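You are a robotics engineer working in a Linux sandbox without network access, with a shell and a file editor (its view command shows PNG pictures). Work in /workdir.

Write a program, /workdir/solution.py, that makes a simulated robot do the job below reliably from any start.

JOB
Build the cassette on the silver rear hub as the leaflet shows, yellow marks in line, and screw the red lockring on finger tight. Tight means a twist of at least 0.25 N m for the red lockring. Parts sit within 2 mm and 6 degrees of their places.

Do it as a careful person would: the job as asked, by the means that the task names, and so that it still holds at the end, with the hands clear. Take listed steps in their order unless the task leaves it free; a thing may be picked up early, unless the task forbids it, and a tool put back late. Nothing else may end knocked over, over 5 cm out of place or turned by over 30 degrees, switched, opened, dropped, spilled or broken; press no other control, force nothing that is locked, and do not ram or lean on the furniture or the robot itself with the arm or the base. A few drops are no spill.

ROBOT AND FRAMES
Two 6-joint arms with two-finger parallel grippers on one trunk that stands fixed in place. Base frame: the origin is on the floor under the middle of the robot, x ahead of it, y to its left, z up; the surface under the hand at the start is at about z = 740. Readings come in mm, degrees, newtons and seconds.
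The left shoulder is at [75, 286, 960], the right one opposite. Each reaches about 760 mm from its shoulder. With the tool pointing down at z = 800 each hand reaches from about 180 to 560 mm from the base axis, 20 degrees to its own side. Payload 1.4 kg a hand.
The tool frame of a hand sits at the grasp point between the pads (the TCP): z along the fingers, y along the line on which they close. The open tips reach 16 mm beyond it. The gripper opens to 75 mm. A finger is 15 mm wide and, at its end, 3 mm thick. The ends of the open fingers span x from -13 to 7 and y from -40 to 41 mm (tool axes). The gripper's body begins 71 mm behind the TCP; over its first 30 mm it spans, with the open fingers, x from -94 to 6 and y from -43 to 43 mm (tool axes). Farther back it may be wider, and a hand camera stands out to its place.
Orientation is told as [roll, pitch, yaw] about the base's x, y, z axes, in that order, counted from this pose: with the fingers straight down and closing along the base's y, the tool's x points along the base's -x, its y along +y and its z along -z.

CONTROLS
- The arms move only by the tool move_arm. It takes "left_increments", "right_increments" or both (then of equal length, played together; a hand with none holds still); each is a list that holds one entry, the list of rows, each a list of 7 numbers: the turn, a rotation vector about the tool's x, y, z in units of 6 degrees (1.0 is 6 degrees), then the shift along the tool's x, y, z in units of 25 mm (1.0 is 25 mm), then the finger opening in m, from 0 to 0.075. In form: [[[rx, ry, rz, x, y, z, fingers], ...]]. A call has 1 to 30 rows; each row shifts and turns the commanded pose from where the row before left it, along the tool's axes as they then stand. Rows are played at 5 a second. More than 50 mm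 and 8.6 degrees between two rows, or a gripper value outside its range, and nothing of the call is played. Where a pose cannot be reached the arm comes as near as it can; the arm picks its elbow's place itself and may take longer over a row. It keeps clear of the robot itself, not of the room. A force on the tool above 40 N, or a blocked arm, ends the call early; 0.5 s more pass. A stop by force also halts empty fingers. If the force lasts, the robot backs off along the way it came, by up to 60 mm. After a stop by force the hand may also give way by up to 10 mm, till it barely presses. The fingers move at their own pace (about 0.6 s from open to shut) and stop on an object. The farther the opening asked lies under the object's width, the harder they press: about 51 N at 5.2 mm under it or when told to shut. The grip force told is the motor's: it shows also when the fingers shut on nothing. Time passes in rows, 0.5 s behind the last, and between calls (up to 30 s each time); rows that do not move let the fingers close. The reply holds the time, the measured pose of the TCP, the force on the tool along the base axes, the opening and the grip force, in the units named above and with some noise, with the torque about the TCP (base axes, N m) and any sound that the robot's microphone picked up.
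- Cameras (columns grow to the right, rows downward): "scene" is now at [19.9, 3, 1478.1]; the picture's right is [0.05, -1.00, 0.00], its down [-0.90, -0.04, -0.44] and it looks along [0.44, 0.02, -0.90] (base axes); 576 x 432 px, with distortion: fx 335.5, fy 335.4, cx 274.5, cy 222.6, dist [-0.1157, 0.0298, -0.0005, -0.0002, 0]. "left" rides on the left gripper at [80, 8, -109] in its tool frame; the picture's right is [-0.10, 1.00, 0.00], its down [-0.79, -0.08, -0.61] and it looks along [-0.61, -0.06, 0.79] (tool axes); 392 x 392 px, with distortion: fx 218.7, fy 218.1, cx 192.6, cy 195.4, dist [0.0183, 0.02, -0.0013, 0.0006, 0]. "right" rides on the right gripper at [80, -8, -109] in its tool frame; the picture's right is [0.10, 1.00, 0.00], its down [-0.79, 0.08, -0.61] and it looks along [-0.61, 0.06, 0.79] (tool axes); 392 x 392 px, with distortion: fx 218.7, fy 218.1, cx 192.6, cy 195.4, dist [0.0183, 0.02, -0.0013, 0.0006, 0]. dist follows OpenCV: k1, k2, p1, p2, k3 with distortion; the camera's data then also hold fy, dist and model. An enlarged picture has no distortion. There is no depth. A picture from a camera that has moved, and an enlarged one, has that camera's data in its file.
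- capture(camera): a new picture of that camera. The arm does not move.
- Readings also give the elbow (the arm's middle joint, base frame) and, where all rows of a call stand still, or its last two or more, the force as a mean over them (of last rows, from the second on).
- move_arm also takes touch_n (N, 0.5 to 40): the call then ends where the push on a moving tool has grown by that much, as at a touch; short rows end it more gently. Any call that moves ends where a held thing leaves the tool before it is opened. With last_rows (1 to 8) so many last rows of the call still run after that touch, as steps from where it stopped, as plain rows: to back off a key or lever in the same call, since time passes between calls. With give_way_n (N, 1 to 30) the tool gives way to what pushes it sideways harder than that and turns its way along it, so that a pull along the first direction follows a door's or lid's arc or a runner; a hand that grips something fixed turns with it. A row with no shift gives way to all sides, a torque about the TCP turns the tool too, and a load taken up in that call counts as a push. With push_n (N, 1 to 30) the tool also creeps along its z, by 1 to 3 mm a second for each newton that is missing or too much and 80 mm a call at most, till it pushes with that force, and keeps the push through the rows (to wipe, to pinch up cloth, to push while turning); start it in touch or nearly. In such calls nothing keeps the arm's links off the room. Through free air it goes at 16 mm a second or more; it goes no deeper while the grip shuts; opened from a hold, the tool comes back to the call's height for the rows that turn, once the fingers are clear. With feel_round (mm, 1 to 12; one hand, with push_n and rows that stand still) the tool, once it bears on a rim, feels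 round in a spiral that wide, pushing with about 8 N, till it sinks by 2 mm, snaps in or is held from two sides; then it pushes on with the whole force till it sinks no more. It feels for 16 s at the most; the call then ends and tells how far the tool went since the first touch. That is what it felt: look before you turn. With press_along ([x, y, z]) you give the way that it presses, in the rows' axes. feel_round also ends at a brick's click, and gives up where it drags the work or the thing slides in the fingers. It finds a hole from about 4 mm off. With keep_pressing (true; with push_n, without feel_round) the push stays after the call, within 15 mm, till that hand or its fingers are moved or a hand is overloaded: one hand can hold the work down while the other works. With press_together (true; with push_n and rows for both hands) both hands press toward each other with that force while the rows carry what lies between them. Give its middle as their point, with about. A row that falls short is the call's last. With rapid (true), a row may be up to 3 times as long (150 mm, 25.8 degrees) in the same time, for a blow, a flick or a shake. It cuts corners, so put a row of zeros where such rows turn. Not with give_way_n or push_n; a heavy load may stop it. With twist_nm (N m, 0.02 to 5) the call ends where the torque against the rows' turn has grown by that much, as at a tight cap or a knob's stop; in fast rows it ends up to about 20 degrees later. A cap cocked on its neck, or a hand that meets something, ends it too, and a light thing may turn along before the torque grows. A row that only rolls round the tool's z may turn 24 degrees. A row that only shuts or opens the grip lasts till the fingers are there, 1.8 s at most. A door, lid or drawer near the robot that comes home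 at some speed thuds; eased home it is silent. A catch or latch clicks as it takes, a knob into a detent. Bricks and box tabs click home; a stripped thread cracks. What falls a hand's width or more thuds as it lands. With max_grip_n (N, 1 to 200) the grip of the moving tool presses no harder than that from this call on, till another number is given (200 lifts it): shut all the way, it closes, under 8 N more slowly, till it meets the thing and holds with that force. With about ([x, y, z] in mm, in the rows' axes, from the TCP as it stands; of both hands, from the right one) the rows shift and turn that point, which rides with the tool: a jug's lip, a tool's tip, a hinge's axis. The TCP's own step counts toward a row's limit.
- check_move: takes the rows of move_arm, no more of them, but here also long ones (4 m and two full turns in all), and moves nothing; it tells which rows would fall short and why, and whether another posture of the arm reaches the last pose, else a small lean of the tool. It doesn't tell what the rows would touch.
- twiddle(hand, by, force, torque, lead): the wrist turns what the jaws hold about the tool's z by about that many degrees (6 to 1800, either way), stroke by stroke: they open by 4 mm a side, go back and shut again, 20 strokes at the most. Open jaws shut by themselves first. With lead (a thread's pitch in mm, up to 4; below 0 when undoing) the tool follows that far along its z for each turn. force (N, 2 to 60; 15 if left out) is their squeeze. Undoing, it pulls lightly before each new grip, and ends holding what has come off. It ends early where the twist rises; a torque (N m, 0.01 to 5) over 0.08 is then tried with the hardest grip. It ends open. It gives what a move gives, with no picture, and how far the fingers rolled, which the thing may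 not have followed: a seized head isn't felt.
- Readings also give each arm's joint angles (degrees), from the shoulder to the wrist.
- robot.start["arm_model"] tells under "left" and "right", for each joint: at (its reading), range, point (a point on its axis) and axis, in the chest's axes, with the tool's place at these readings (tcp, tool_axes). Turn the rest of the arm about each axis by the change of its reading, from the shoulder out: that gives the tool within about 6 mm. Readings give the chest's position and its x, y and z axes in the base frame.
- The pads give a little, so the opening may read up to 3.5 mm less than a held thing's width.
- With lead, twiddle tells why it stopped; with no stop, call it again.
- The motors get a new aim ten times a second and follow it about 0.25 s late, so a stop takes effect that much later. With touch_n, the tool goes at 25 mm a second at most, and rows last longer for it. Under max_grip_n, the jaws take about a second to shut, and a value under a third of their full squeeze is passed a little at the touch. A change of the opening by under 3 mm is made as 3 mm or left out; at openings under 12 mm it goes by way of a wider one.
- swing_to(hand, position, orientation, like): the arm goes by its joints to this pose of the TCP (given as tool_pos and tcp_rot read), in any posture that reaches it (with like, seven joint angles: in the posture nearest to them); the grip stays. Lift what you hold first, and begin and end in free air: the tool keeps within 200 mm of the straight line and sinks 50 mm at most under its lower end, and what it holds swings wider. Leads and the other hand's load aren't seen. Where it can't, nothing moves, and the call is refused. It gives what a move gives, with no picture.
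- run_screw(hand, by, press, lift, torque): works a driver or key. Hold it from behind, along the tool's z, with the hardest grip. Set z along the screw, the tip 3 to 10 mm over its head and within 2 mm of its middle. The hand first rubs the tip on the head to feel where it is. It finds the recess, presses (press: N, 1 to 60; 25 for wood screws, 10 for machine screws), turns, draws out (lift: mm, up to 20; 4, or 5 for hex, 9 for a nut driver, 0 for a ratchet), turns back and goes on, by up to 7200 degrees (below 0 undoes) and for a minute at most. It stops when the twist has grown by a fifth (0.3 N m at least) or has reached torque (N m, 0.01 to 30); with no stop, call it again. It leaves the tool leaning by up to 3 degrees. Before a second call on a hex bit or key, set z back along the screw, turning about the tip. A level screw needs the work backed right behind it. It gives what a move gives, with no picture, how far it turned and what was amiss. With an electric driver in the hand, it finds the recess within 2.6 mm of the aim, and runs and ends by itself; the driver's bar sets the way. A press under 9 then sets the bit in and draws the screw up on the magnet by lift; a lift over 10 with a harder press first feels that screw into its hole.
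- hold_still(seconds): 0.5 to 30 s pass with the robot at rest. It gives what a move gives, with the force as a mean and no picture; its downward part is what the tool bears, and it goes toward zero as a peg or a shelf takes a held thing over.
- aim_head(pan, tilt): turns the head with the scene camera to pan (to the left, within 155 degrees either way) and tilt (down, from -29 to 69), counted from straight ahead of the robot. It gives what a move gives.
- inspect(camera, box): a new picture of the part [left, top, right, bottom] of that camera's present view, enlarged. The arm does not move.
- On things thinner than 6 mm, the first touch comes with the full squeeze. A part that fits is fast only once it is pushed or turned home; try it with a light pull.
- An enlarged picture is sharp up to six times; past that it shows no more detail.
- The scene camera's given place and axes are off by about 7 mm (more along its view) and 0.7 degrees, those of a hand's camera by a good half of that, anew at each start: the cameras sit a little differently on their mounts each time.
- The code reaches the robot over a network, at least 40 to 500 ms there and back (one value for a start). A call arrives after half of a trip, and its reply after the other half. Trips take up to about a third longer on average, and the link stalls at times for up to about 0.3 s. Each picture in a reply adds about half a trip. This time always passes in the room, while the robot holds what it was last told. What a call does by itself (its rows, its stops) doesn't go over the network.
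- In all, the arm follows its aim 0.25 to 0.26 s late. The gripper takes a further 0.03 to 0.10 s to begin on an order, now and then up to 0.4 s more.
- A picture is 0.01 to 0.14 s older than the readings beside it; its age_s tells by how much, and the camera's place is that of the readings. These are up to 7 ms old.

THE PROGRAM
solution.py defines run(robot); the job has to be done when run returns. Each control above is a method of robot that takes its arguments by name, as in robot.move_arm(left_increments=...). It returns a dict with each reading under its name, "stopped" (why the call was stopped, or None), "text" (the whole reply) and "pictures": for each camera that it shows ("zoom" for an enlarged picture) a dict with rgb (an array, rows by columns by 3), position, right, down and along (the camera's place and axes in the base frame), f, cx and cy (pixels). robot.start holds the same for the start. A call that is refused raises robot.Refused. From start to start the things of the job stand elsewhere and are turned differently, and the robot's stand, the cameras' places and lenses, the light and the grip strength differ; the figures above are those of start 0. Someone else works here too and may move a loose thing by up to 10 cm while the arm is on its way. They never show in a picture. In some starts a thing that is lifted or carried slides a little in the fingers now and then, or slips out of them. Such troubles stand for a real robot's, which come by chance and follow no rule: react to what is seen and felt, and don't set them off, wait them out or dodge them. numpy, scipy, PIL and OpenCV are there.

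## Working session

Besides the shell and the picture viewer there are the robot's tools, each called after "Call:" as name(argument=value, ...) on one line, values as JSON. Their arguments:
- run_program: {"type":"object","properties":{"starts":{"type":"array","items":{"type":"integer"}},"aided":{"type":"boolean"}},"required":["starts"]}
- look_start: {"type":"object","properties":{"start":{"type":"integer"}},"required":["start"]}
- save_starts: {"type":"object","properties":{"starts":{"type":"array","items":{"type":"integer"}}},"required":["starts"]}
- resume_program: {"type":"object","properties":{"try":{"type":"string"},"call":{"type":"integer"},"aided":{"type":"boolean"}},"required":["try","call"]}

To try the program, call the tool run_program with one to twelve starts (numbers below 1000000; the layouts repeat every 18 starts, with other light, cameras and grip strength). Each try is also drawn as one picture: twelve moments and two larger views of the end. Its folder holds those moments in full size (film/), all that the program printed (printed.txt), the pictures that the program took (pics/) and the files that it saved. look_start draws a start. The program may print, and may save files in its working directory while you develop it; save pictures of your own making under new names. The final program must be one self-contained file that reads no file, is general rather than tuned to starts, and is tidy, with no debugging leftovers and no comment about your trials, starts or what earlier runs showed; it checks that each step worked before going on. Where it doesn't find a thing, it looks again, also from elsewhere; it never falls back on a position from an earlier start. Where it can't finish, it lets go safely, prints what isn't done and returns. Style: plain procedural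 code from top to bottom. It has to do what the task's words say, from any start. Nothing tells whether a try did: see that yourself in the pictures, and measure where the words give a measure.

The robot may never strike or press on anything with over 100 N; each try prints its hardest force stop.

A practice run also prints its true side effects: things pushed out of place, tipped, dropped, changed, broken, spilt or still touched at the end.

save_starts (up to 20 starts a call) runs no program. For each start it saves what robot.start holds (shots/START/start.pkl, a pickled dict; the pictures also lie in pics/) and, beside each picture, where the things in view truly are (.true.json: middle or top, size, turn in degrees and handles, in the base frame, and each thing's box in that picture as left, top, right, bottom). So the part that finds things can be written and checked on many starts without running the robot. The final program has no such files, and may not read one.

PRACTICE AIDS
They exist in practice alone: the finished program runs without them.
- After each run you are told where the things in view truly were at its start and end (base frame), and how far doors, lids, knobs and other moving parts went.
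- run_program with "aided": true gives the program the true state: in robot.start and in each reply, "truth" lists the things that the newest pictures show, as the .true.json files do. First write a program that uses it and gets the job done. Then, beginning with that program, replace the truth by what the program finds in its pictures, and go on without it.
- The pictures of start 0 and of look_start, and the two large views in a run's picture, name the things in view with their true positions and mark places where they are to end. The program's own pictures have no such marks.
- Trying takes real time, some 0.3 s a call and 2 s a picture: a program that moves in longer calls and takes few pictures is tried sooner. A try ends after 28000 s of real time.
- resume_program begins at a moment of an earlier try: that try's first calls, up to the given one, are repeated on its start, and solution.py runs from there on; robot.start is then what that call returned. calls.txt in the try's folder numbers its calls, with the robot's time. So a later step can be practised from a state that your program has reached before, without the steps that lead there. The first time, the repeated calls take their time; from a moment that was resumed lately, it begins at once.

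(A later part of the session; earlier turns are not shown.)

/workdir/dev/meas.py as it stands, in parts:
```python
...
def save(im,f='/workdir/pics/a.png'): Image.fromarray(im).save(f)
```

```bash
cd /workdir; cat dev/src/85_placing* dev/src/88_lockring*
```

```text
# ---------------------------------------------------------------- putting a part on the hub

HELD_SHARE = 0.33
STRADDLE = 39.0


def look_at_hub(bench, camera, span):
    """A view of the hub, in which the part that is being put on hides what lies behind it."""
    view = look(bench, camera, bench.hub[0] - 14 * UP, (62 if bench.stack else 45) + span)
    parts = [(hand.held.kind, compose(true_pose(hand), hand.held.grip)) for hand in bench.hands.values() if hand.held]
    parts += [(bench.loose.kind, bench.loose.pose)] if bench.loose else []
    tests = [view["hidden"]] + [hidden_by_part(kind, pose, view["pose"][0]) for kind, pose in parts]
    return {**view, "hidden": lambda points: np.any([test(points) for test in tests], axis=0)}


def sight_hub(bench):
    """Fit the hub anew in the scene camera."""
    outline = hub_outline(bench.stack)
    view = look_at_hub(bench, "scene", 0)
    pose, share = locate([view], outline, bench.hub, [3, 3, 3, 0.3, 0.3, 3], 6)
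    note("hub scene", view, [(outline, pose)], share, difference(pose, bench.hub))
    if share < SURE_SHARE:
        raise Trouble("the hub is not where it was")
    bench.hub = pose


def bearings_from_hub(bench, hand, span):
    """Look at the hub with the hand's camera and correct the hand's true pose by it. Gives the view."""
    outline = hub_outline(bench.stack)
    view = look_at_hub(bench, hand.name, span)
    seen, share = locate([view], outline, bench.hub, *leeway(span), spin=min(span / 4, 5))
    note("hub hand", view, [(outline, seen)], share, difference(seen, bench.hub))
    if share < HELD_SHARE:
        raise Trouble(f"the {hand.name} hand's camera can't make out the hub")
    take_bearings(hand, seen, bench.hub, span)
    eye = eye_of(bench, hand.name)
    return {**view, "pose": eye, "hidden": hidden_by_hands(bench, eye[0])}


def watch_hub(bench, hand, postures):
    """Bring this hand's camera to bear on the hub, out of the way of the other arm's postures."""
    go_and_watch(bench, hand, postures)
    sight_hub(bench)
    bearings_from_hub(bench, hand, 20 if hand.sightings else 50)
    bearings_from_hub(bench, hand, 4)


def settle_by_hub(bench, hand, target, tolerance):
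    """Settle at a pose beside the hub, and correct it till the hand's camera agrees."""
    for _ in range(8):
        settle(bench, hand, target)
        bearings_from_hub(bench, hand, 4)
        if (np.abs(target[0] - true_pose(hand)[0]) < tolerance).all():
            return


def sight_held(bench, hand, span):
    """Find the held part near the hub, and so its place in the hand."""
    kind = hand.held.kind
    views = [] if is_pinched(kind) else [bearings_from_hub(bench, hand, span)]
    guess = compose(true_pose(hand), hand.held.grip)
    views += [look(bench, camera, guess[0], radius_of(kind) + span + 8) for camera in ("scene", OTHER[hand.name])]
    seen, share = fit_part(views, kind, guess, *leeway(span), CLEAR_MARK if span > 10 else None)
    note("held", views, [(part_outline(kind), seen)], share, difference(seen, guess))
    if share < HELD_SHARE or not is_gripping(hand, kind):
        raise Trouble(f"the {name_of(kind)} can't be made out in the hand")
    hand.held.grip = relative(true_pose(hand), seen)
    note("on hub", *held_on_hub(bench, hand))


def over_hub(bench, hand, height, yaw=0.0):
    """The tool's pose that holds the part in line with the hub, its underside this high over the freehub."""
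    part = (height + height_of(hand.held.kind)) * UP, hand.held.grasp.tip @ about("z", hand.held.yaw + yaw)
    return compose(compose(bench.hub, part), inverse(hand.held.grip))


def held_on_hub(bench, hand):
    """Where the held part's underside is in the hub's frame, and how far it is turned out of line."""
    place, axes = relative(bench.hub, compose(true_pose(hand), hand.held.grip))
    return place - height_of(hand.held.kind) * axes[:, 2], turn_vector(hand.held.grasp.tip.T @ axes @ about("z", -hand.held.yaw))


def line_up(bench, hand):
    """Bring the held part in line with the hub, just over the freehub."""
    for _ in range(6):
        settle(bench, hand, over_hub(bench, hand, 3))
        sight_held(bench, hand, 3)
        place, rotation = held_on_hub(bench, hand)
        if norm(place[:2]) < 0.9 and norm(rotation[:2]) < 1.5 and (abs(rotation[2]) < 0.7 or hand.held.kind not in SPROCKETS):
            return


def lower(bench, hand, start, end, step=0.6, circling=0.0, twisting=0.0, aside=(0, 0, 0)):
    """Lower the held part with a tremble, circling and twisting that much, with the aim that far aside.
    Gives the place it has got to in the hub's frame."""
    def aim_at(height, yaw=0.0, shift=0.0):
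        return reading_for(hand, shifted(over_hub(bench, hand, height, yaw), bench.hub[1] @ aside + shift))

    heights = np.linspace(start, end, max(int(abs(start - end) / step), 18 if circling else 6))
    aims = [aim_at(height, twisting * np.sin(0.7 * row), polar(circling, 47 * row)) for row, height in enumerate(heights)]
    play(bench, hand, trembling(hand, aims + [aim_at(end)] * 4, [1.4] * len(aims) + [1.2, 1.0, 0.8, 0]))
    note("lower", end, *held_on_hub(bench, hand), hand.force)
    return held_on_hub(bench, hand)[0]


def slide_on(bench, hand):
    """Work the held part onto the splines and down to where it can be let go. Tells whether it went on.
    A part that bears on the freehub's rim skates aside as the arm gives, so the aim is set against that."""
    goal = release_height(bench, hand.held.kind)
    entered = max(goal, -2.4)
    place, aside = lower(bench, hand, 3, -8), np.zeros(3)
    for circling, twisting in ((1.0, 1.0), (1.5, 1.5), (2.5, 2.5)):
        if place[2] > entered:
            aside -= place * [1, 1, 0]
            place = lower(bench, hand, -8, -8, circling=circling, twisting=twisting, aside=aside)
    if place[2] < entered and goal < -6:
        lower(bench, hand, -8, min(goal - 0.5, -8), 1.2)
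    elif aside.any():
        glide(bench, hand, over_hub(bench, hand, -8))
    sight_held(bench, hand, 3)
    place, _ = held_on_hub(bench, hand)
    return place[2] < -1.9 and norm(place[:2]) < 1.6


def let_go(bench, hand, way_out):
    """Open the fingers and draw them away from the part. Under a pinched one they have only the room that the stack leaves."""
    kind = hand.held.kind
    bench.loose, hand.held = SimpleNamespace(kind=kind, pose=compose(true_pose(hand), hand.held.grip)), None
    opening = min(FULL_OPENING, 2 * radius_of(kind) + 12)
    play(bench, hand, [], (8.0 if bench.stack else PINCH_OPENING) if is_pinched(kind) else opening, rest=3)
    aims = [shifted(hand.aim, share * way_out) for share in np.linspace(0.15, 1, 10) ** 1.5]
    play(bench, hand, trembling(hand, aims, np.linspace(1.3, 0, 10)), rest=1)


def sight_on_hub(bench, kind, cameras):
    """Find a part that has been let go on the freehub. Tells whether it lies flat on the stack."""
    level = stack_top(bench.stack) + height_of(kind)
    views = [look(bench, camera, bench.hub[0] + (level + 3) * UP, radius_of(kind) + 16) for camera in cameras]
    fits = []
    for rise in np.arange(0, 3 - level, 3.0).tolist() or [0]:
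        outline = on_hub_outline(kind, level + rise)
        for tip in [np.zeros(3), *polar(9, np.arange(0, 360, 45))]:
            guess = compose(bench.hub, ((level + rise) * UP, turn(tip)))
            fits.append(refine(views, outline, guess, [1, 1, 4, 4, 4, 3]))
        if max(share for _, share in fits) > 0.7:
            break
    seen, share = max(fits, key=lambda fit: fit[1])
    place, axes = relative(bench.hub, seen)
    note("seated", views, [(outline, seen)], share, place - level * UP, turn_vector(axes))
    if share < HELD_SHARE:
        raise Trouble(f"the {name_of(kind)} can't be made out on the hub")
    bench.loose = SimpleNamespace(kind=kind, pose=seen)
    return abs(place[2] - level) < 1.8 and tilt_of(axes) < 3


def press_flat(bench, hand, part):
    """Press a part that has stuck on the splines down onto the stack, with a fingertip on each side of the freehub."""
    def straddling(axes, height):
        return bench.hub[0] + height * UP - axes @ FINGER_CORNER, axes

    posts, choices = obstacles(bench), []
    high, seat = relative(bench.hub, part.pose)[0][2] + 4, stack_top(bench.stack) + height_of(part.kind)
    for azimuth, lean in product(range(0, 360, 10), range(5, 46, 5)):
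        axes = leaning(azimuth, lean)
        found = postures_for(hand, [straddling(axes, height) for height in (seat, seat - 20, 30)])
        if found and gap_to_posts(arm_balls(hand, found[0][0], STRADDLE)[BODY], posts) > 8:
            choices.append((100 * abs(axes[:, 1] @ part.pose[1][:, 2]) + 0.5 * min(found[1], 12) - 0.1 * lean, axes, found[0]))
    if not choices:
        raise Trouble(f"the {hand.name} hand can't press the {name_of(part.kind)} down")
    _, axes, postures = max(choices, key=lambda choice: choice[0])
    watch_hub(bench, bench.hands[OTHER[hand.name]], postures)
    travel(bench, hand, straddling(axes, 30), STRADDLE)
    bearings_from_hub(bench, hand, 12)
    settle_by_hub(bench, hand, straddling(axes, max(high + 6, 4)), 1.5)
    heights = np.r_[np.arange(max(high + 6, 4), seat - 20, -2.0), np.full(6, seat - 20)]
    play(bench, hand, trembling(hand, [reading_for(hand, straddling(axes, height)) for height in heights], 1.2))
    glide(bench, hand, straddling(axes, 30))


def see_seated(bench, hand, kind):
    """See that the part lies flat on the stack, and press it down where it doesn't."""
    for presses_left in (3, 2, 1, 0):
        if sight_on_hub(bench, kind, ("scene", OTHER[hand.name])):
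            return
        if presses_left:
            press_flat(bench, hand, bench.loose)
    raise Trouble(f"the {name_of(kind)} doesn't lie flat on the stack")


def room_on_hub(bench, hand, yaw):
    """The room that the arm has to lower the held part when that is turned this far out of line."""
    if abs(wrap(yaw - askew_of(hand.held))) > 30:
        return -np.inf
    heights = (19, release_height(bench, hand.held.kind))
    return min(room_of(posture_for(hand, over_hub(bench, hand, height, yaw - hand.held.yaw))) for height in heights)


def approach(bench, hand, yaw):
    """Come down to just over the axle, with the held part turned this far out of line."""
    hand.held.yaw = yaw
    settle(bench, hand, over_hub(bench, hand, 19), trust=0.8)
    sight_held(bench, hand, 5)


def pinch_anew(bench, hand):
    """Rest a sprocket that sits askew in the fingers on top of the splines, and pinch it further round."""
    askew = askew_of(hand.held)
    yaws = [yaw for yaw in askew + np.arange(-28, 29, 2) if abs(yaw) > 6 and room_on_hub(bench, hand, yaw) > 1] or [askew]
    approach(bench, hand, min(yaws, key=abs))
    swing = min(np.subtract(yaws, hand.held.yaw), key=lambda swing: abs(swing - askew))
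    line_up(bench, hand)
    lower(bench, hand, 3, -3)
    resting = compose(true_pose(hand), hand.held.grip)
    play(bench, hand, [], 36.0, rest=3)
    play(bench, hand, trembling(hand, [reading_for(hand, over_hub(bench, hand, 3, yaw)) for yaw in np.linspace(0, swing, 14)], 1.5))
    for height in (3, 1, 0):
        settle(bench, hand, over_hub(bench, hand, height, swing), trust=0.7)
    hand.held.grip = relative(true_pose(hand), resting)
    play(bench, hand, [], 0.0, rest=5, max_grip_n=200)
    lower(bench, hand, 0, 19, 2.0)
    sight_held(bench, hand, 12)


def carry_to_hub(bench, hand):
    """Bring the held part over the hub with its mark to the stripe."""
    hand.held.yaw = askew_of(hand.held)
    travel(bench, hand, over_hub(bench, hand, 36))
    sight_held(bench, hand, 20)
    for _ in range(8):
        if room_on_hub(bench, hand, 0) > -1:
            return approach(bench, hand, 0.0)
        if is_pinched(hand.held.kind):
            pinch_anew(bench, hand)
    raise Trouble(f"the {name_of(hand.held.kind)} sits too far askew in the fingers")


def put_on_splines(bench, hand):
    """Slide the held sprocket or spacer onto the freehub and let it go."""
    for _ in range(3):
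        line_up(bench, hand)
        if slide_on(bench, hand):
            return let_go(bench, hand, bench.hub[1] @ hand.held.grasp.way_out)
    raise Trouble(f"the {name_of(hand.held.kind)} doesn't go onto the splines")
# ---------------------------------------------------------------- screwing the lockring on
# The arms can't stand upright over the hub, so a leaning hand turns the ring in strokes round the hub's axis.

THREAD_PITCH = 1.0
TIGHTENING_TWIST = 0.6
STROKE_STEP = 5
STROKE_OPENING = 58.0
SEATED_RING_TOP = stack_top(LEAFLET_ORDER[:-1]) + rim_height_of("lockring")


def start_thread(bench, hand):
    """Set the held lockring on the freehub and turn it in under a light push, as far as the arm allows."""
    line_up(bench, hand)
    lower(bench, hand, 3, -3)
    aims = []
    for angle in range(4, 61, 4):
        pose = over_hub(bench, hand, -3, -angle)
        if room_of(posture_for(hand, pose)) < 5:
            break
        aims.append(reading_for(hand, pose))
    play(bench, hand, aims, rest=1, twist_nm=TIGHTENING_TWIST)
    sight_held(bench, hand, 3)
    place, rotation = held_on_hub(bench, hand)
    if norm(place[:2]) > 1.6 or place[2] > 4 or norm(rotation[:2]) > 4:
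        raise Trouble("the lockring doesn't sit on its thread")
    let_go(bench, hand, 45 * UP)


def ring_grasp(bench, top, azimuth, lean):
    return compose((bench.hub[0] + top * bench.hub[1][:, 2], np.eye(3)), rim_grasp("lockring", azimuth, lean))


def plan_strokes(bench):
    """The hand, its lean and its azimuths, clockwise, for a long stroke that has room."""
    posts, plans = obstacles(bench), []
    for hand, lean in product(bench.hands.values(), range(10, 46, 5)):
        azimuths, rooms = list(range(180, -180, -STROKE_STEP)), []
        for azimuth in azimuths:
            joints = posture_for(hand, ring_grasp(bench, SEATED_RING_TOP + 5, azimuth, lean))
            free = gap_to_posts(arm_balls(hand, joints, STROKE_OPENING)[BODY], posts) > 15
            rooms.append(room_of(joints) * free)
        for first, count in product(range(len(azimuths) - 26), range(6, 27)):
            if min(rooms[first:first + count]) > 5:
                score = count + 0.5 * min(rooms[first], 16) - 0.15 * lean
                plans.append((score, hand, lean, azimuths[first:first + count]))
    if not plans:
        raise Trouble("neither hand has room to turn the lockring")
    return max(plans, key=lambda plan: plan[0])[1:]


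def sight_ring(bench, hand, span):
    """Correct the hand's true pose by the cassette, and give the height of the lockring's top over the freehub."""
    view, outline = bearings_from_hub(bench, hand, span), part_outline("lockring")
    guesses = [compose(bench.hub, ((SEATED_RING_TOP + rise) * UP, np.eye(3))) for rise in range(0, 9, 2)]
    seen, share = max((refine([view], outline, guess, [0.5, 0.5, 3, 0.5, 0.5, 0.5]) for guess in guesses), key=lambda fit: fit[1])
    note("ring", view, [(outline, seen)], share, relative(bench.hub, seen)[0])
    if share < SURE_SHARE:
        raise Trouble("the lockring can't be made out on the hub")
    return relative(bench.hub, seen)[0][2]


def stroke(bench, hand, top, lean, azimuths):
    """Take hold of the ring, turn it, and swing back. Gives how far it turned, and whether the twist stopped it."""
    spare = np.clip(top - SEATED_RING_TOP, 0, 3) / 2
    start = ring_grasp(bench, top - spare, azimuths[0], lean)
    settle_by_hub(bench, hand, start, [2.0, 2.0, 0.9 + spare])
    with suppress(Trouble):
        play(bench, hand, [], 0.0, rest=3, max_grip_n=200)
    reached, resisted = 0, False
    note("ring grip", hand.width, true_pose(hand)[0] - start[0])
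    correction = joints_for(hand.side, reading_for(hand, start)) - posture_for(hand, start)

    def aim_at(azimuth, rise):
        return pose_at(hand.side, posture_for(hand, ring_grasp(bench, top - spare + rise, azimuth, lean)) + correction)

    if is_gripping(hand, "lockring"):
        sinking = [aim_at(azimuth, THREAD_PITCH * (azimuth - azimuths[0]) / 360 - 0.5) for azimuth in azimuths[1:]]
        with suppress(Trouble):
            resisted = play(bench, hand, sinking, twist_nm=TIGHTENING_TWIST) and is_gripping(hand, "lockring")
        reached = int(np.argmin([norm(turn_vector(aim_at(a, 0)[1].T @ hand.read[1])) for a in azimuths]))
        note("stroke", reached * STROKE_STEP, resisted, hand.width, hand.force, hand.torque * 100)
    play(bench, hand, [hand.aim] * 3 + [aim_at(azimuth, 4) for azimuth in azimuths[reached::-1]], STROKE_OPENING)
    return reached * STROKE_STEP, resisted


def screw_down(bench):
    """Turn the lockring till it is down on the cassette and meets the tightening twist, and does so again."""
    hand, lean, azimuths = plan_strokes(bench)
    note("strokes", hand.name, lean, azimuths[0], azimuths[-1])
    top = stack_top(LEAFLET_ORDER) + 1
    park(bench, bench.hands[OTHER[hand.name]])
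    travel(bench, hand, ring_grasp(bench, top + 30, azimuths[0], lean), STROKE_OPENING)
    top = sight_ring(bench, hand, 15)
    glide(bench, hand, ring_grasp(bench, top + 8, azimuths[0], lean))
    top = lowest = sight_ring(bench, hand, 4)
    idle = stops = 0
    while idle < 14:
        turned_by, resisted = stroke(bench, hand, top, lean, azimuths)
        top = sight_ring(bench, hand, 4)
        stops = (stops if turned_by < 30 else 0) + (resisted and top < SEATED_RING_TOP + 1.2)
        if stops == 2:
            glide(bench, hand, shifted(true_pose(hand), 40 * UP))
            return
        idle, lowest = (0, top) if top < lowest - 0.6 else (idle + 1, lowest)
    raise Trouble("the lockring doesn't draw down tight")
```

```bash
cd /workdir; cat dev/src/90_job* dev/harness.py dev/steps.py dev/res.py
```

```text
# ---------------------------------------------------------------- the job

HEAD_POSES = ((0, 62), (-14, 56), (14, 56))
TRIES = 5


def holding_hand(bench):
    return next((hand for hand in bench.hands.values() if hand.held), None)


def stand_back(bench):
    """Take both hands, with what they still hold, out of the scene camera's way."""
    for hand in sorted(bench.hands.values(), key=lambda hand: norm(hand.read[0] - (bench.hub or hand.read)[0])):
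        if hand.held and hand.width < EMPTY_WIDTH:
            let_go(bench, hand, 10 * UP)
        if hand.held and norm(held_on_hub(bench, hand)[0][:2]) < 30:
            aims = line(hand.aim, shifted(hand.aim, max(38 - held_on_hub(bench, hand)[0][2], 0) * UP), 2.5)
            play(bench, hand, trembling(hand, aims, np.linspace(1.4, 0, len(aims))), rest=1)
        with suppress(Trouble):
            park(bench, hand)
    for hand in bench.hands.values():
        park(bench, hand)


def survey(bench):
    """Find the hub and the parts that aren't on it or in a hand, turning the head if any is missing."""
    kinds, parts = LEAFLET_ORDER[len(bench.stack) + bool(holding_hand(bench)):], None
    for pan, tilt in HEAD_POSES:
        aim_head(bench, pan, tilt)
        plan = plan_view(bench)
        hub = find_hub(bench, plan)
        if hub:
            bench.hub = hub
            parts = find_parts(bench, plan, kinds, 25 if pan else 0)
            if len(parts) + bool(bench.loose) >= len(kinds):
                break
    if parts is None:
        raise Trouble("the hub can't be found")
    if len(parts) == len(kinds):
        bench.loose = None
    levels = [part.pose[0][2] for part in parts if part.kind in SPROCKETS]
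    if not bench.stack and levels:
        bench.floor = np.median(levels) - 22
    bench.parts = parts
    for part in parts:
        if part.kind not in SPROCKETS:
            part.pose = part.pose[0], part.pose[1] @ about("z", heading(bench.hub[1]) - heading(part.pose[1]))
    note("survey", len(parts), bench.hub[0], heading(bench.hub[1]), bench.floor)


def fetch(bench, kind):
    """Pick up the nearest part of this kind, planning anew if the hand's camera sees it turned otherwise."""
    parts = [part for part in bench.parts if part.kind == kind]
    if not parts:
        raise Trouble(f"the {name_of(kind)} can't be found")
    part, failed = min(parts, key=lambda part: norm(part.pose[0] - bench.hub[0])), bench.grasp
    for _ in range(3):
        bench.grasp, planned = plan_grasp(bench, part, failed), part.pose
        hand, take = bench.grasp.hand, bench.grasp.take
        note("PART", kind, hand.name, bench.grasp.info, tilt_of(bench.grasp.tip))
        watch_hub(bench, bench.hands[OTHER[hand.name]], bench.grasp.postures)
        travel(bench, hand, shifted(way_in(kind, compose(part.pose, take))[0], 15 * UP), opening_for(kind, take))
        sight_part(bench, hand, part, 22)
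        if part.pose is planned:
            break
    pick(bench, part, bench.grasp)


def put_on(bench, kind):
    """Take up the step for this part where it stands: fetch it, put it on the hub and see it seated."""
    if holding_hand(bench) or bench.loose:
        watch_hub(bench, bench.hands[OTHER[bench.grasp.hand.name]], bench.grasp.postures[:4])
    else:
        fetch(bench, kind)
    hand = bench.grasp.hand
    if hand.held:
        carry_to_hub(bench, hand)
        (start_thread if kind == "lockring" else put_on_splines)(bench, hand)
    if kind != "lockring":
        see_seated(bench, hand, kind)
    bench.stack.append(kind)
    bench.grasp = bench.loose = None


def work_through(bench):
    """Do the leaflet's steps in their order. After any trouble stand back, look again and go on from there."""
    failures = 0
    while True:
        checkpoint(bench, f"{len(bench.stack)}_{failures}")  # note
        try:
            if failures or bench.hub is None:
                stand_back(bench)
                if failures > 1 and holding_hand(bench) and not is_pinched(holding_hand(bench).held.kind):
                    put_back(bench, holding_hand(bench))
                    stand_back(bench)
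                survey(bench)
            for hand in bench.hands.values():
                if not hand.sightings:
                    other = bench.hands[OTHER[hand.name]]
                    watch_hub(bench, hand, [joints_for(other.side, other.read)])
            if len(bench.stack) == len(LEAFLET_ORDER):
                return screw_down(bench)
            put_on(bench, LEAFLET_ORDER[len(bench.stack)])
            failures = 0
        except (Trouble, bench.robot.Refused) as trouble:
            failures += 1
            note("TROUBLE", trouble)
            truth(bench, "")  # note
            if failures == TRIES:
                raise
            print(f"Looking again, because {trouble}.")


def run(robot):
    bench = new_bench(robot)
    try:
        stand_back(bench)
        for hand in bench.hands.values():
            calibrate_camera(bench, hand)
        work_through(bench)
        print("The cassette is built and the lockring is tight.")
    except (Trouble, robot.Refused) as trouble:
        undone = [f"putting on the {name_of(kind)}" for kind in LEAFLET_ORDER[len(bench.stack):]]
        print(f"Stopped, because {trouble}. Not done: {', '.join(undone + ['tightening the lockring'])}.")
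    with suppress(Trouble, robot.Refused):
        stand_back(bench)
        if holding_hand(bench):
            put_back(bench, holding_hand(bench))
            stand_back(bench)
import pickle,time,base64,zlib,os
np.set_printoptions(precision=1,suppress=True,linewidth=200)
DEV=SimpleNamespace(n=0,calls=0,clock=0,save=True,log=open('log.txt','w'),texts=open('texts.txt','w'))
def fmt(v):
    return f'{v:.2f}' if isinstance(v,(float,np.floating)) else str(v)
def note(tag,*a):
    if a and isinstance(a[0],(dict,list)):
        views,items=a[:2]; a=a[2:]; name=tag
        for view in views if isinstance(views,list) else [views]:
            DEV.n+=1; tag=f'{name} #{DEV.n}'
            os.makedirs('fit',exist_ok=True)
            im=((view['image']/255.)**.7*255).astype(np.uint8); im=cv2.resize(im,None,fx=1.5,fy=1.5,interpolation=cv2.INTER_CUBIC)
            for outline,pose in items:
                P,u,n,w=projected_edges(view,outline,pose)
                if len(P):
                    o,s=nearest_edges(view,u,n,1.5)
                    for p,b,c in zip(u,o,s): cv2.circle(im,tuple(int(round((v+.5)*12-4)) for v in p),7,(0,255,0) if abs(b)<.8 and c>.3 else (255,0,0),-1,cv2.LINE_AA,3)
            cv2.putText(im,tag,(5,18),0,.6,(255,255,0),2); cv2.imwrite(f'fit_{DEV.n:03d}.jpg',im[...,::-1])
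            pickle.dump(({k:v for k,v in view.items() if k not in('image','edge maps','hidden')},view['image'].astype(np.uint8),[p for _,p in items]),open(f'fit_{DEV.n:03d}.pkl','wb'))
    print(f'[{DEV.calls} {DEV.clock:.0f}s]',tag,*map(fmt,a),file=DEV.log,flush=True)
class Counting:
    def __init__(s,r): s.r=r; s.start=r.start; s.Refused=r.Refused
    def __getattr__(s,k):
        def f(**kw):
            r=getattr(s.r,k)(**kw); DEV.calls+=1; DEV.clock=r.get('clock',DEV.clock); DEV.last=r
            if r.get('stopped'): note('STOPPED',r['stopped'])
            if k=='move_arm':
                t=r['text']; i=t.find('clock'); h=' '.join(t[:i].split())
                j=[l for l in t[i:].split('\n') if l.strip() and not l.startswith(('clock','left_','right_','chest','head'))]
                print(DEV.calls,h,j,file=DEV.texts,flush=True)
            return r
        return f
def checkpoint(bench,name,**extra):
    robot,bench.robot=bench.robot,None; L=bench.lenses
    bench.lenses={k:{**v,'image':np.zeros(v['image'].shape,np.uint8)} for k,v in L.items()}
    open(f'cp_{name}.txt','w').write(base64.b64encode(zlib.compress(pickle.dumps((bench,extra,DEV.calls)))).decode())
    bench.robot,bench.lenses=robot,L; note('CHECKPOINT',name,DEV.calls)
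def restore(robot):
    r=robot.hold_still(seconds=0.5)
    S=[(pickle.loads(zlib.decompress(base64.b64decode(s))),stop) for s,stop in STATES]
    (bench,extra,DEV.calls),DEV.stop=min(S,key=lambda s:sum(norm(h.read[0]-r[h.name+'_tool_pos']) for h in s[0][0].hands.values())); bench.robot=Counting(robot); DEV.calls+=1
    for h in bench.hands.values():
        if h.held:
            h.held.__dict__.setdefault('yaw',0.); h.held.__dict__.setdefault('bearings',(h.shift,h.twist))
            if not hasattr(h.held,'home'): h.held.home=h.held.part.pose
    DEV.first_failures=extra.get('failures',0)
    bench.stack=[k[0] if isinstance(k,tuple) else k for k in bench.stack]
    for k in ('loose','grasp'): bench.__dict__.setdefault(k,None)
    return bench,SimpleNamespace(**extra)
def snap(bench,cam,centre,radius,tag='snap'):
    note(tag,look(bench,cam,centre,radius),[])
_stp=learn_true_pose
def learn_true_pose(hand,pose):
    _stp(hand,pose)
    with open('pairs.txt','a') as f: print(hand.side,int(hand.held is not None),DEV.calls,*np.r_[hand.read[0],turn_vector(hand.read[1]),pose[0],turn_vector(pose[1])].round(3),file=f)
def truth(bench,*names):
    r=bench.robot.capture(camera='scene')
    for t in r.get('truth',[]):
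        if any(n in str(t.get('name',t)) for n in names): note('TRUTH',str({k:v for k,v in t.items() if k not in('box','size','handles')}))
_nb=new_bench
def new_bench(robot): return _nb(Counting(robot))
TRIES=4
class Enough(Exception): pass
_cp=checkpoint
def checkpoint(bench,name):
    _cp(bench,name)
    if len(bench.stack)>=DEV.stop[0]: raise Enough
def run(robot):
    bench,x=restore(robot)
    try:
        if DEV.stop[1]: stand_back(bench); survey(bench)
        work_through(bench); print('done')
    except Trouble as t: print('Not finished',t)
    except Enough: print('enough')
    stand_back(bench)
```

```bash
cd /workdir; cp -r dev/src dev/src_v4; ls runs | tail -70 | tr '\n' ' '; echo; grep -l "left the tool\|slipped out" runs/*/log.txt | while read f; do echo $f; grep -B3 "left the tool\|slipped out" $f | grep -v TRUTH | cut -c1-150 | head -8; done
```

```text
021_start1 022_start1 023_start1 024_start1 025_start1 026_start0 026_start12 026_start13 026_start6 027_start0 027_start12 027_start13 027_start6 028_start13 029_start13 030_start13 031_start0 032_start0 033_start18 033_start20 033_start21 033_start22 033_start23 033_start25 033_start26 033_start27 033_start31 033_start33 034_start36 034_start37 034_start38 034_start39 034_start40 034_start41 034_start42 034_start43 034_start44 034_start45 034_start46 034_start47 035_start48 035_start49 035_start50 035_start51 035_start52 035_start53 035_start54 035_start56 035_start57 035_start58 035_start59 035_start67 036_start67 037_start53 038_start53 039_start56 040_start58 041_start53 042_start60 042_start61 042_start62 042_start63 042_start66 042_start69 042_start72 042_start73 042_start74 042_start75 042_start76 042_start85 
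runs/033_start26/log.txt
[754 1578s] settled [-0.8 -0.5 -1.2 -0.3  0.  -0. ]
[755 1582s] settled [-0.6  0.9 -0.   0.1 -0.1  0. ]
[756 1583s] ring grip 37.00 [-3.4  0.   0.2]
[757 1585s] STOPPED stopped in row 3 (left hand): the held thing left the tool; the commanded pose is now the measured one
[757 1585s] TROUBLE the left arm was stopped in row 3 (left hand): the held thing left the tool; the commanded pose is now the measured one
runs/034_start44/log.txt
[753 1533s] settled [-0.6 -0.4 -0.1 -0.1  0.2  0. ]
[754 1533s] hub hand #463 0.60 [-0.1 -0.3 -0.1  0.1 -0.  -0. ]
[755 1535s] ring grip 37.10 [-0.8 -0.1  0.3]
[756 1544s] STOPPED stopped in row 25 (left hand): the held thing left the tool; the commanded pose is now the measured one
runs/034_start45/log.txt
[945 1732s] settled [-0.9  1.5  1.6  0.1 -0.3  0. ]
[946 1732s] hub hand #617 0.61 [-0.7  1.   1.1 -0.  -0.1  0.2]
[947 1734s] ring grip 37.80 [-0.2 -0.8 -0.2]
[948 1735s] STOPPED stopped in row 3 (right hand): the held thing left the tool; the commanded pose is now the measured one
--
[974 1784s] settled [-0.1  1.3  0.6 -0.1 -0.2  0.2]
[975 1784s] hub hand #632 0.64 [-0.6  0.7 -0.1 -0.  -0.1 -0.2]
[976 1786s] ring grip 37.80 [-0.2 -0.9  0. ]
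runs/034_start47/log.txt
[398 685s] close_in [-2.4 -1.  -1.9 -0.   0.4 -0.4]
[399 687s] gripped 71.00
[400 689s] picked 71.00 [-2.3  0.5 -0.4]
[401 691s] STOPPED stopped in row 5 (right hand): the held thing left the tool; the commanded pose is now the measured one
[401 691s] TROUBLE the right arm was stopped in row 5 (right hand): the held thing left the tool; the commanded pose is now the measured one
runs/035_start52/log.txt
[732 1447s] hub hand #449 0.64 [-0.2  0.2  0.  -0.1 -0.  -0.1]
[733 1451s] settled [-0.4  0.4  0.1  0.2 -0.   0.1]
[734 1451s] hub hand #450 0.66 [-0.2  0.2  0.2 -0.1 -0.   0. ]
[735 1453s] STOPPED stopped in row 3 (right hand): the held thing left the tool; the commanded pose is now the measured one
[735 1453s] TROUBLE the right arm was stopped in row 3 (right hand): the held thing left the tool; the commanded pose is now the measured one
--
[736 1453s] CHECKPOINT 15_1 736
[737 1456s] STOPPED stopped in row 6 (right hand): the held thing left the tool; the commanded pose is now the measured one
runs/035_start53/log.txt
[843 1682s] settled [ 0.1  0.7 -0.3  0.3  0.2  0.5]
[844 1682s] hub hand #532 0.64 [ 0.3  0.7  0.2 -0.1 -0.  -0.1]
[845 1684s] ring grip 38.20 [-0.1 -0.1 -0.4]
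[846 1685s] STOPPED stopped in row 3 (left hand): the held thing left the tool; the commanded pose is now the measured one
--
[859 1712s] settled [-0.4 -0.5 -0.  -0.   0.2 -0. ]
[860 1712s] hub hand #540 0.65 [-0.1 -0.3 -0.1  0.   0.  -0. ]
[861 1714s] ring grip 37.90 [ 0.  -0.4  0.3]
runs/042_start66/log.txt
[57 112s] close_in [ 1.3 -1.2  0.1  0.1 -0.2 -0.1]
[58 115s] gripped 1.30
[59 118s] picked 1.30 [ 0.4  1.2 -1.6]
[60 120s] STOPPED stopped in row 7 (left hand): the held thing left the tool; the commanded pose is now the measured one
[60 120s] TROUBLE the left arm was stopped in row 7 (left hand): the held thing left the tool; the commanded pose is now the measured one
```

```bash
cd /workdir; grep -A14 "left the tool" runs/034_start47/log.txt | grep -i "17\|28" | cut -c1-250 | head; grep "^401 " runs/034_start47/texts.txt | cut -c1-600; grep "^60 \|^61 \|^62 " runs/042_start66/texts.txt | cut -c1-600; ls runs/042_start66 | grep -v fit_ ; ls runs/042_start66/film; grep -v TRUTH runs/042_start66/log.txt | sed -n '/left the tool/,$p' | cut -c1-140 | head -70
```

```text
[402 691s] TRUTH {'name': 'seventeen-tooth sprocket', 'centre': [509.0, -203.0, 769.0], 'yaw': -85.0, 'tilt': 28, 'foot_top_z': [745.0, 793.0]}
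401  ["right joints allow a turn about the tool's z of: [140.0, -100.0]", 'stopped in row 5 (right hand): the held thing left the tool; the commanded pose is now the measured one']
60  ["left joints allow a turn about the tool's z of: [130.0, -110.0]", 'stopped in row 7 (left hand): the held thing left the tool; the commanded pose is now the measured one']
62  ["right joints allow a turn about the tool's z of: [130.0, -110.0]"]
calls.txt
cp_0_0.txt
cp_0_1.txt
cp_0_2.txt
cp_0_3.txt
film
film.png
fit
log.txt
pairs.txt
pics
printed.txt
solution.py
texts.txt
00_0s.png
01_20s.png
02_39s.png
03_65s.png
04_92s.png
05_115s.png
06_146s.png
07_164s.png
08_186s.png
09_208s.png
10_258s.png
11_290s.png
[60 120s] STOPPED stopped in row 7 (left hand): the held thing left the tool; the commanded pose is now the measured one
[60 120s] TROUBLE the left arm was stopped in row 7 (left hand): the held thing left the tool; the commanded pose is now the measured one
[61 120s] CHECKPOINT 0_1 61
[63 132s] settled [-1.4  0.2  1.3 -0.  -0.2 -0.4]
[67 146s] settled [-1.2 -0.2 -0.9 -0.1 -0.1 -0.1]
[79 147s] mark -51.43 0.97
[80 147s] mark -167.14 0.92
[81 147s] mark 77.14 -0.04
[82 147s] mark 77.14 0.07
[83 147s] mark 141.43 3.70
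[84 147s] mark -12.86 0.02
[85 147s] mark 51.43 1.12
[86 147s] mark 77.14 0.09
[87 147s] mark 12.86 -0.01
[87 147s] found 28 [495.1 159.2 777.6] 80.43 0.00 0.25
[88 147s] mark 0.00 0.00
[88 147s] found 24 [504.8  69.1 781.8] 166.15 0.00 0.87
[89 147s] mark 0.00 0.00
[89 147s] found 21 [337.4 233.2 781.3] -159.32 0.00 0.89
[90 147s] mark 0.00 0.00
[90 147s] found 19 [354.  108.3 781. ] 172.71 0.00 0.89
[91 147s] mark 0.00 0.00
[91 147s] found 17 [ 517.5 -239.3  781.2] -165.34 0.00 0.83
[92 147s] mark 0.00 0.00
[92 147s] found 15 [340.1  -1.9 780.6] 162.69 0.00 0.86
[93 147s] mark 0.00 0.00
[93 147s] found 13 [ 524.5 -433.8  780.5] -170.30 0.00 0.87
[94 147s] mark 0.00 0.00
[94 147s] found 11 [ 525.1 -343.1  781.6] 168.58 0.00 0.90
[95 147s] found lockring [ 380.8 -451.4  778.6] -178.72 0.00 0.98
[101 147s] found spacer [ 329.9 -377.1  780.8] -178.87 0.00 0.88
[101 147s] found spacer [ 414.8 -376.   781.4] 179.52 0.00 0.88
[101 147s] found spacer [ 413.8 -300.9  782. ] -178.96 0.00 0.85
[101 147s] found spacer [ 412.8 -225.8  782.5] -178.88 0.00 0.77
[101 147s] found spacer [ 328.7 -301.8  781.7] -179.59 0.00 0.76
[101 147s] found spacer [ 328.8 -227.5  780.5] -178.55 0.00 0.71
[101 147s] survey 14 [ 483.5 -100.2  893. ] -178.78 759.25
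[103 179s] hub scene #16 0.83 [ 0.1 -0.1  0.1 -0.  -0.  -0. ]
[104 179s] hub hand #17 0.84 [-3.  -2.3  0.1  0.2 -0.  -0.9]
[105 179s] hub hand #18 0.86 [-0.   0.2 -0.3 -0.   0.   0. ]
[107 179s] seated #20 0.14 [-0.1  0.4 33.4] [-7.3  6.  -0.1]
[107 179s] TROUBLE the 28-tooth sprocket can't be made out on the hub
[108 179s] CHECKPOINT 0_2 108
[110 196s] settled [ 1.  -0.9  1.5  0.  -0.3 -0.1]
[122 197s] mark 154.29 1.67
[123 197s] mark -180.00 0.93
[124 197s] mark 102.86 0.94
[125 197s] mark 141.43 3.60
[126 197s] mark 64.29 0.03
[127 197s] mark 128.57 0.25
[128 197s] mark 64.29 -0.82
[129 197s] mark -12.86 -0.02
[130 197s] mark 0.00 0.00
[130 197s] found 28 [496.9 160.1 775.1] 67.73 0.00 0.25
[131 197s] mark 0.00 0.00
[131 197s] found 24 [504.7  69.1 781.9] 166.13 0.00 0.87
[132 197s] mark 0.00 0.00
[132 197s] found 21 [337.4 233.2 781.4] -159.31 0.00 0.89
[133 197s] mark 0.00 0.00
[133 197s] found 19 [353.9 108.3 781.1] 172.71 0.00 0.89
[134 197s] mark 0.00 0.00
[134 197s] found 17 [ 517.6 -239.4  781.1] -165.30 0.00 0.83
[135 197s] mark 0.00 0.00
[135 197s] found 15 [340.1  -1.9 780.6] 162.70 0.00 0.86
[136 197s] mark 0.00 0.00
[136 197s] found 13 [ 524.5 -433.7  780.6] -170.34 0.00 0.87
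[137 197s] mark 0.00 0.00
[137 197s] found 11 [ 525.1 -343.   781.7] 168.54 0.00 0.89
[138 197s] found lockring [ 380.7 -451.4  778.7] -178.77 0.00 0.97
[144 197s] found spacer [ 414.8 -376.   781.4] -178.85 0.00 0.87
```

```bash
cd /workdir; python3 - <<'E'
from PIL import Image
import glob
a=Image.open('runs/042_start66/film/11_290s.png'); print(a.size)
f=sorted(glob.glob('runs/042_start66/pics/*')); print(len(f), f[-12:])
E
grep TRUTH runs/042_start66/log.txt | head -22 | cut -c1-200
```

```text
(640, 400)
330 ['runs/042_start66/pics/216_zoom.json', 'runs/042_start66/pics/216_zoom.png', 'runs/042_start66/pics/217_zoom.json', 'runs/042_start66/pics/217_zoom.png', 'runs/042_start66/pics/218_zoom.json', 'runs/042_start66/pics/218_zoom.png', 'runs/042_start66/pics/219_zoom.json', 'runs/042_start66/pics/219_zoom.png', 'runs/042_start66/pics/220_zoom.json', 'runs/042_start66/pics/220_zoom.png', 'runs/042_start66/pics/221_scene.json', 'runs/042_start66/pics/221_scene.png']
[61 120s] TRUTH {'name': 'twenty-eight-tooth sprocket', 'centre': [498.0, 150.0, 761.0], 'yaw': -81.0, 'tilt': 12, 'foot_top_z': [746.0, 777.0]}
[61 120s] TRUTH {'name': 'black spacer ring', 'centre': [325.0, -230.0, 772.0], 'yaw': -90.0, 'tilt': 0, 'foot_top_z': [771.0, 774.0]}
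[61 120s] TRUTH {'name': 'twenty-four-tooth sprocket', 'centre': [505.0, 64.0, 770.0], 'yaw': -105.0, 'tilt': 0, 'foot_top_z': [769.0, 771.0]}
[61 120s] TRUTH {'name': 'black spacer ring', 'centre': [325.0, -305.0, 772.0], 'yaw': -90.0, 'tilt': 0, 'foot_top_z': [771.0, 774.0]}
[61 120s] TRUTH {'name': 'twenty-one-tooth sprocket', 'centre': [340.0, 230.0, 770.0], 'yaw': -70.0, 'tilt': 0, 'foot_top_z': [769.0, 771.0]}
[61 120s] TRUTH {'name': 'black spacer ring', 'centre': [325.0, -380.0, 772.0], 'yaw': -90.0, 'tilt': 0, 'foot_top_z': [771.0, 774.0]}
[61 120s] TRUTH {'name': 'nineteen-tooth sprocket', 'centre': [355.0, 105.0, 770.0], 'yaw': -98.0, 'tilt': 0, 'foot_top_z': [769.0, 771.0]}
[61 120s] TRUTH {'name': 'black spacer ring', 'centre': [410.0, -230.0, 772.0], 'yaw': -90.0, 'tilt': 0, 'foot_top_z': [771.0, 774.0]}
[61 120s] TRUTH {'name': 'seventeen-tooth sprocket', 'centre': [515.0, -245.0, 770.0], 'yaw': -76.0, 'tilt': 0, 'foot_top_z': [769.0, 771.0]}
[61 120s] TRUTH {'name': 'black spacer ring', 'centre': [410.0, -305.0, 772.0], 'yaw': -90.0, 'tilt': 0, 'foot_top_z': [771.0, 774.0]}
[61 120s] TRUTH {'name': 'fifteen-tooth sprocket', 'centre': [340.0, -5.0, 770.0], 'yaw': -108.0, 'tilt': 0, 'foot_top_z': [769.0, 771.0]}
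[61 120s] TRUTH {'name': 'black spacer ring', 'centre': [410.0, -380.0, 772.0], 'yaw': -90.0, 'tilt': 0, 'foot_top_z': [771.0, 774.0]}
[61 120s] TRUTH {'name': 'thirteen-tooth sprocket', 'centre': [520.0, -440.0, 770.0], 'yaw': -81.0, 'tilt': 0, 'foot_top_z': [769.0, 771.0]}
[61 120s] TRUTH {'name': 'eleven-tooth sprocket', 'centre': [520.0, -348.0, 771.0], 'yaw': -102.0, 'tilt': 0, 'foot_top_z': [769.0, 774.0]}
[61 120s] TRUTH {'name': 'red lockring', 'centre': [375.0, -455.0, 766.0], 'yaw': -90.0, 'tilt': 0, 'foot_top_z': [761.0, 771.0]}
[61 120s] TRUTH {'name': 'silver rear hub', 'centre': [485.0, -105.0, 819.0], 'yaw': -90.0, 'tilt': 0, 'foot_top_z': [749.0, 888.0]}
[108 179s] TRUTH {'name': 'twenty-eight-tooth sprocket', 'centre': [498.0, 150.0, 761.0], 'yaw': -81.0, 'tilt': 12, 'foot_top_z': [746.0, 777.0]}
[108 179s] TRUTH {'name': 'black spacer ring', 'centre': [325.0, -230.0, 772.0], 'yaw': -90.0, 'tilt': 0, 'foot_top_z': [771.0, 774.0]}
[108 179s] TRUTH {'name': 'twenty-four-tooth sprocket', 'centre': [505.0, 64.0, 770.0], 'yaw': -105.0, 'tilt': 0, 'foot_top_z': [769.0, 771.0]}
[108 179s] TRUTH {'name': 'black spacer ring', 'centre': [325.0, -305.0, 772.0], 'yaw': -90.0, 'tilt': 0, 'foot_top_z': [771.0, 774.0]}
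[108 179s] TRUTH {'name': 'twenty-one-tooth sprocket', 'centre': [340.0, 230.0, 770.0], 'yaw': -70.0, 'tilt': 0, 'foot_top_z': [769.0, 771.0]}
[108 179s] TRUTH {'name': 'black spacer ring', 'centre': [325.0, -380.0, 772.0], 'yaw': -90.0, 'tilt': 0, 'foot_top_z': [771.0, 774.0]}
```

```bash
cd /workdir; python3 - <<'E'
from PIL import Image
a=Image.open('runs/042_start66/pics/221_scene.png'); print(a.size)
import glob,json
fs=sorted(glob.glob('runs/042_start66/pics/*zoom.png'))
sel=[f for f in fs if 55<=int(f.split('/')[-1][:3])<=64]
print(sel)
W=Image.new('RGB',(1152,864))
W.paste(a,(0,0))
for i,f in enumerate(sel[:10]):
    im=Image.open(f).resize((288,216))
    k=i+4
    pos=[(576,0),(864,0),(576,216),(864,216),(0,432),(288,432),(576,432),(864,432),(0,648),(288,648)][i]
    W.paste(im,pos)
W.save('pics/a.png')
E
```

```text
(576, 432)
['runs/042_start66/pics/055_zoom.png', 'runs/042_start66/pics/058_zoom.png', 'runs/042_start66/pics/061_zoom.png', 'runs/042_start66/pics/064_zoom.png']
```

View /workdir/pics/a.png

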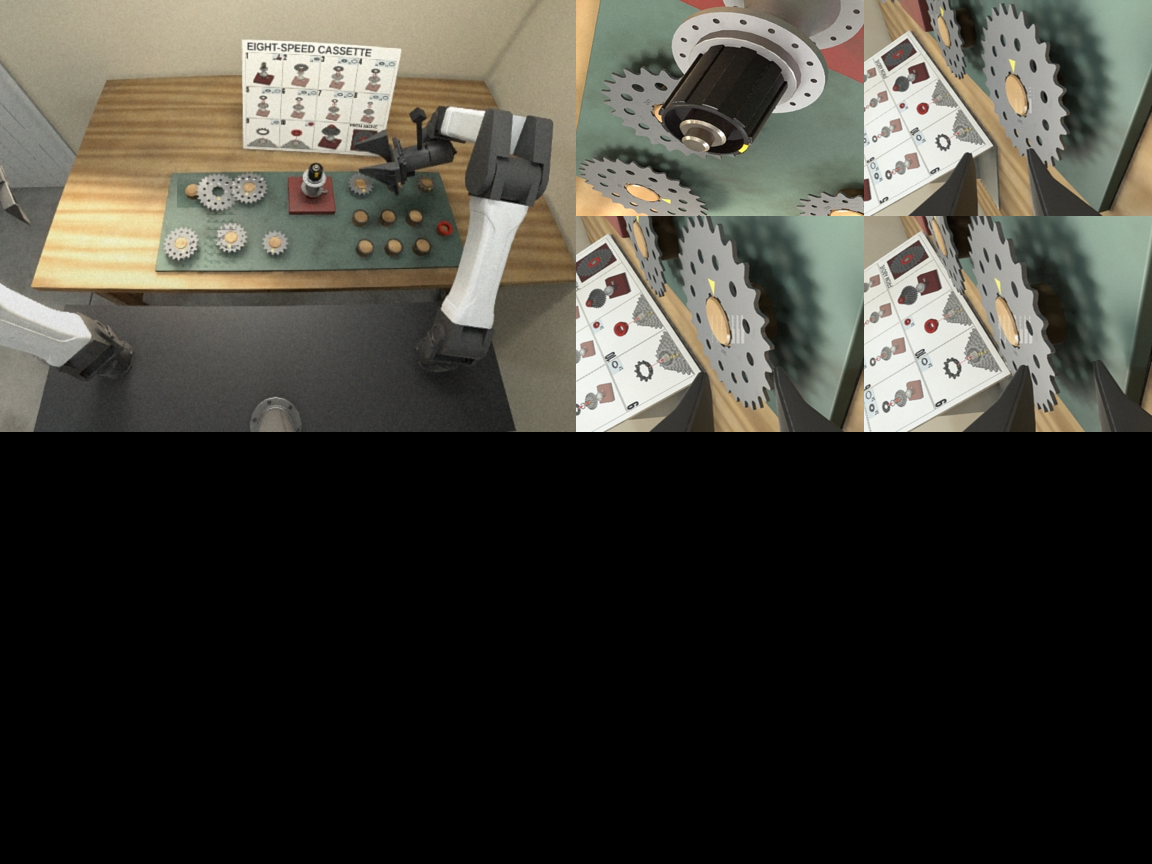

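```bash
cd /workdir; cat dev/dv.py | head -60; cat dev/ed.py
```

```text
import sys,glob,json,pickle,time
sys.path.insert(0,'/workdir/dev')
for f in sorted(glob.glob('/workdir/dev/src/*.py')): exec(compile(open(f).read(),f,'exec'))
from plot import panel,grid
from PIL import Image
np.set_printoptions(precision=2,suppress=True,linewidth=180)
def loadpic(f):
    p=json.load(open(f.replace('.png','.json')))
    p={k:(np.array(v) if isinstance(v,list) else v) for k,v in p.items()}
    p['rgb']=np.array(Image.open(f).convert('RGB')); return p
def loadview(f):
    p=loadpic(f); return make_view(p,camera_pose(p))
def overlay(view,items,sc=1.5,gam=.7,rad=6):
    im=cv2.resize(((view['image']/255.)**gam*255).astype(np.uint8),None,fx=sc,fy=sc,interpolation=cv2.INTER_CUBIC)
    for outline,pose in items:
        P,u,n,w=projected_edges(view,outline,pose)
        if not len(P): continue
        o,s=nearest_edges(view,u,n,1.5)
        for a,b,c in zip(u,o,s):
            cv2.circle(im,tuple(int(round((v+.5)*sc*8-4)) for v in a),rad,(0,255,0) if abs(b)<.8 and c>.3 else (255,0,0),-1,cv2.LINE_AA,3)
    return im
def fit_shape(views,poses,make,th,free,slack,reaches=(3,2,1.5,1.5)):
    """alternate: linearised joint fit of shape and poses"""
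    th=dict(th); poses=list(poses)
    for reach in reaches:
        rows=[];nv=len(views);nf=len(free)
        for j,(v,p) in enumerate(zip(views,poses)):
            eye=(v['pose'][0]-p[0])@p[1]; E=make(th)(eye)
            X=E[:,:3]@p[1].T+p[0]; u=project(v,X); t=project(v,X+.01*E[:,3:6]@p[1].T)-u; n=unit(t[:,::-1]*[1,-1]+1e-12)
            ok=in_picture(v,u,3)&(E[:,6]>0)
            o,s=nearest_edges(v,u,n,reach)
            pull=np.column_stack([((project(v,X+d)-u)*n).sum(1)*100 for d in np.eye(3)*.01])
            J=np.zeros((len(X),nf+6*nv)); J[:,nf+6*j:nf+6*j+6]=np.c_[pull,np.radians(np.cross(X-p[0],pull))]
            for k,key in enumerate(free):
                t2=dict(th);t2[key]+=1e-6; E2=make(t2)(eye)
                J[:,k]=(((E2[:,:3]-E[:,:3])@p[1].T)*pull).sum(1)*1e6
            rows.append(np.c_[J,o,s*E[:,6]][ok])
        A=np.vstack(rows);J,o,w=A[:,:-2],A[:,-2],A[:,-1];x=np.zeros(J.shape[1])
        K=np.diag(np.r_[np.ones(nf)*.3,np.tile(1/np.array(slack,float)**2,nv)])
        for sp in np.geomspace(reach,.4,8):
            W=J.T*(w/(1+((o-J@x)/sp)**2)**1.5); x=np.linalg.solve(W@J+K,W@o)
        for k,key in enumerate(free): th[key]=float(th[key]+x[k])
        poses=[(p[0]+x[nf+6*j:][:3],turn(x[nf+6*j+3:][:3])@p[1]) for j,p in enumerate(poses)]
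    print({k:round(v,2) for k,v in th.items()},'share',round(float((w*(abs(o-J@x)<.8)).sum()/w.sum()),2))
    return th,poses
def loadfit(run,n):
    R=sorted(glob.glob(f'/workdir/runs/{run}*'))[0]
    v,im,poses=pickle.load(open(f'{R}/fit_{n:03d}.pkl','rb')); v['image']=im.astype(np.float32); v['hidden']=None; return v,poses[0] if poses else None
def loadcp(run,name):
    import zlib,base64
    R=sorted(glob.glob(f'/workdir/runs/{run}*'))[0]
    return pickle.loads(zlib.decompress(base64.b64decode(open(f'{R}/cp_{name}.txt').read())))[0]
def note(*a): pass
def sub(p,a,b):
    p='/workdir/dev/'+p; s=open(p).read(); assert s.count(a)==1,(p,s.count(a),a); open(p,'w').write(s.replace(a,b))
def redef(p,name,new):
    import re
    p='/workdir/dev/'+p; s=open(p).read()
    m=re.search(r'^def '+name+r'\(.*?(?=^\S|\Z)',s.replace('\ndef '+name+'(','\ndef '+name+'('),re.S|re.M) if 0 else None
    i=s.index('def '+name+'(') if s.startswith('def '+name+'(') else s.index('\ndef '+name+'(')+1
    m=re.compile(r'\n(?=[^\s])').search(s,i); j=m.start()+1 if m else len(s)
    tail='\n\n\n' if m else '\n'
    open(p,'w').write(s[:i]+(new.strip('\n')+tail if new.strip() else '')+s[j:])
```

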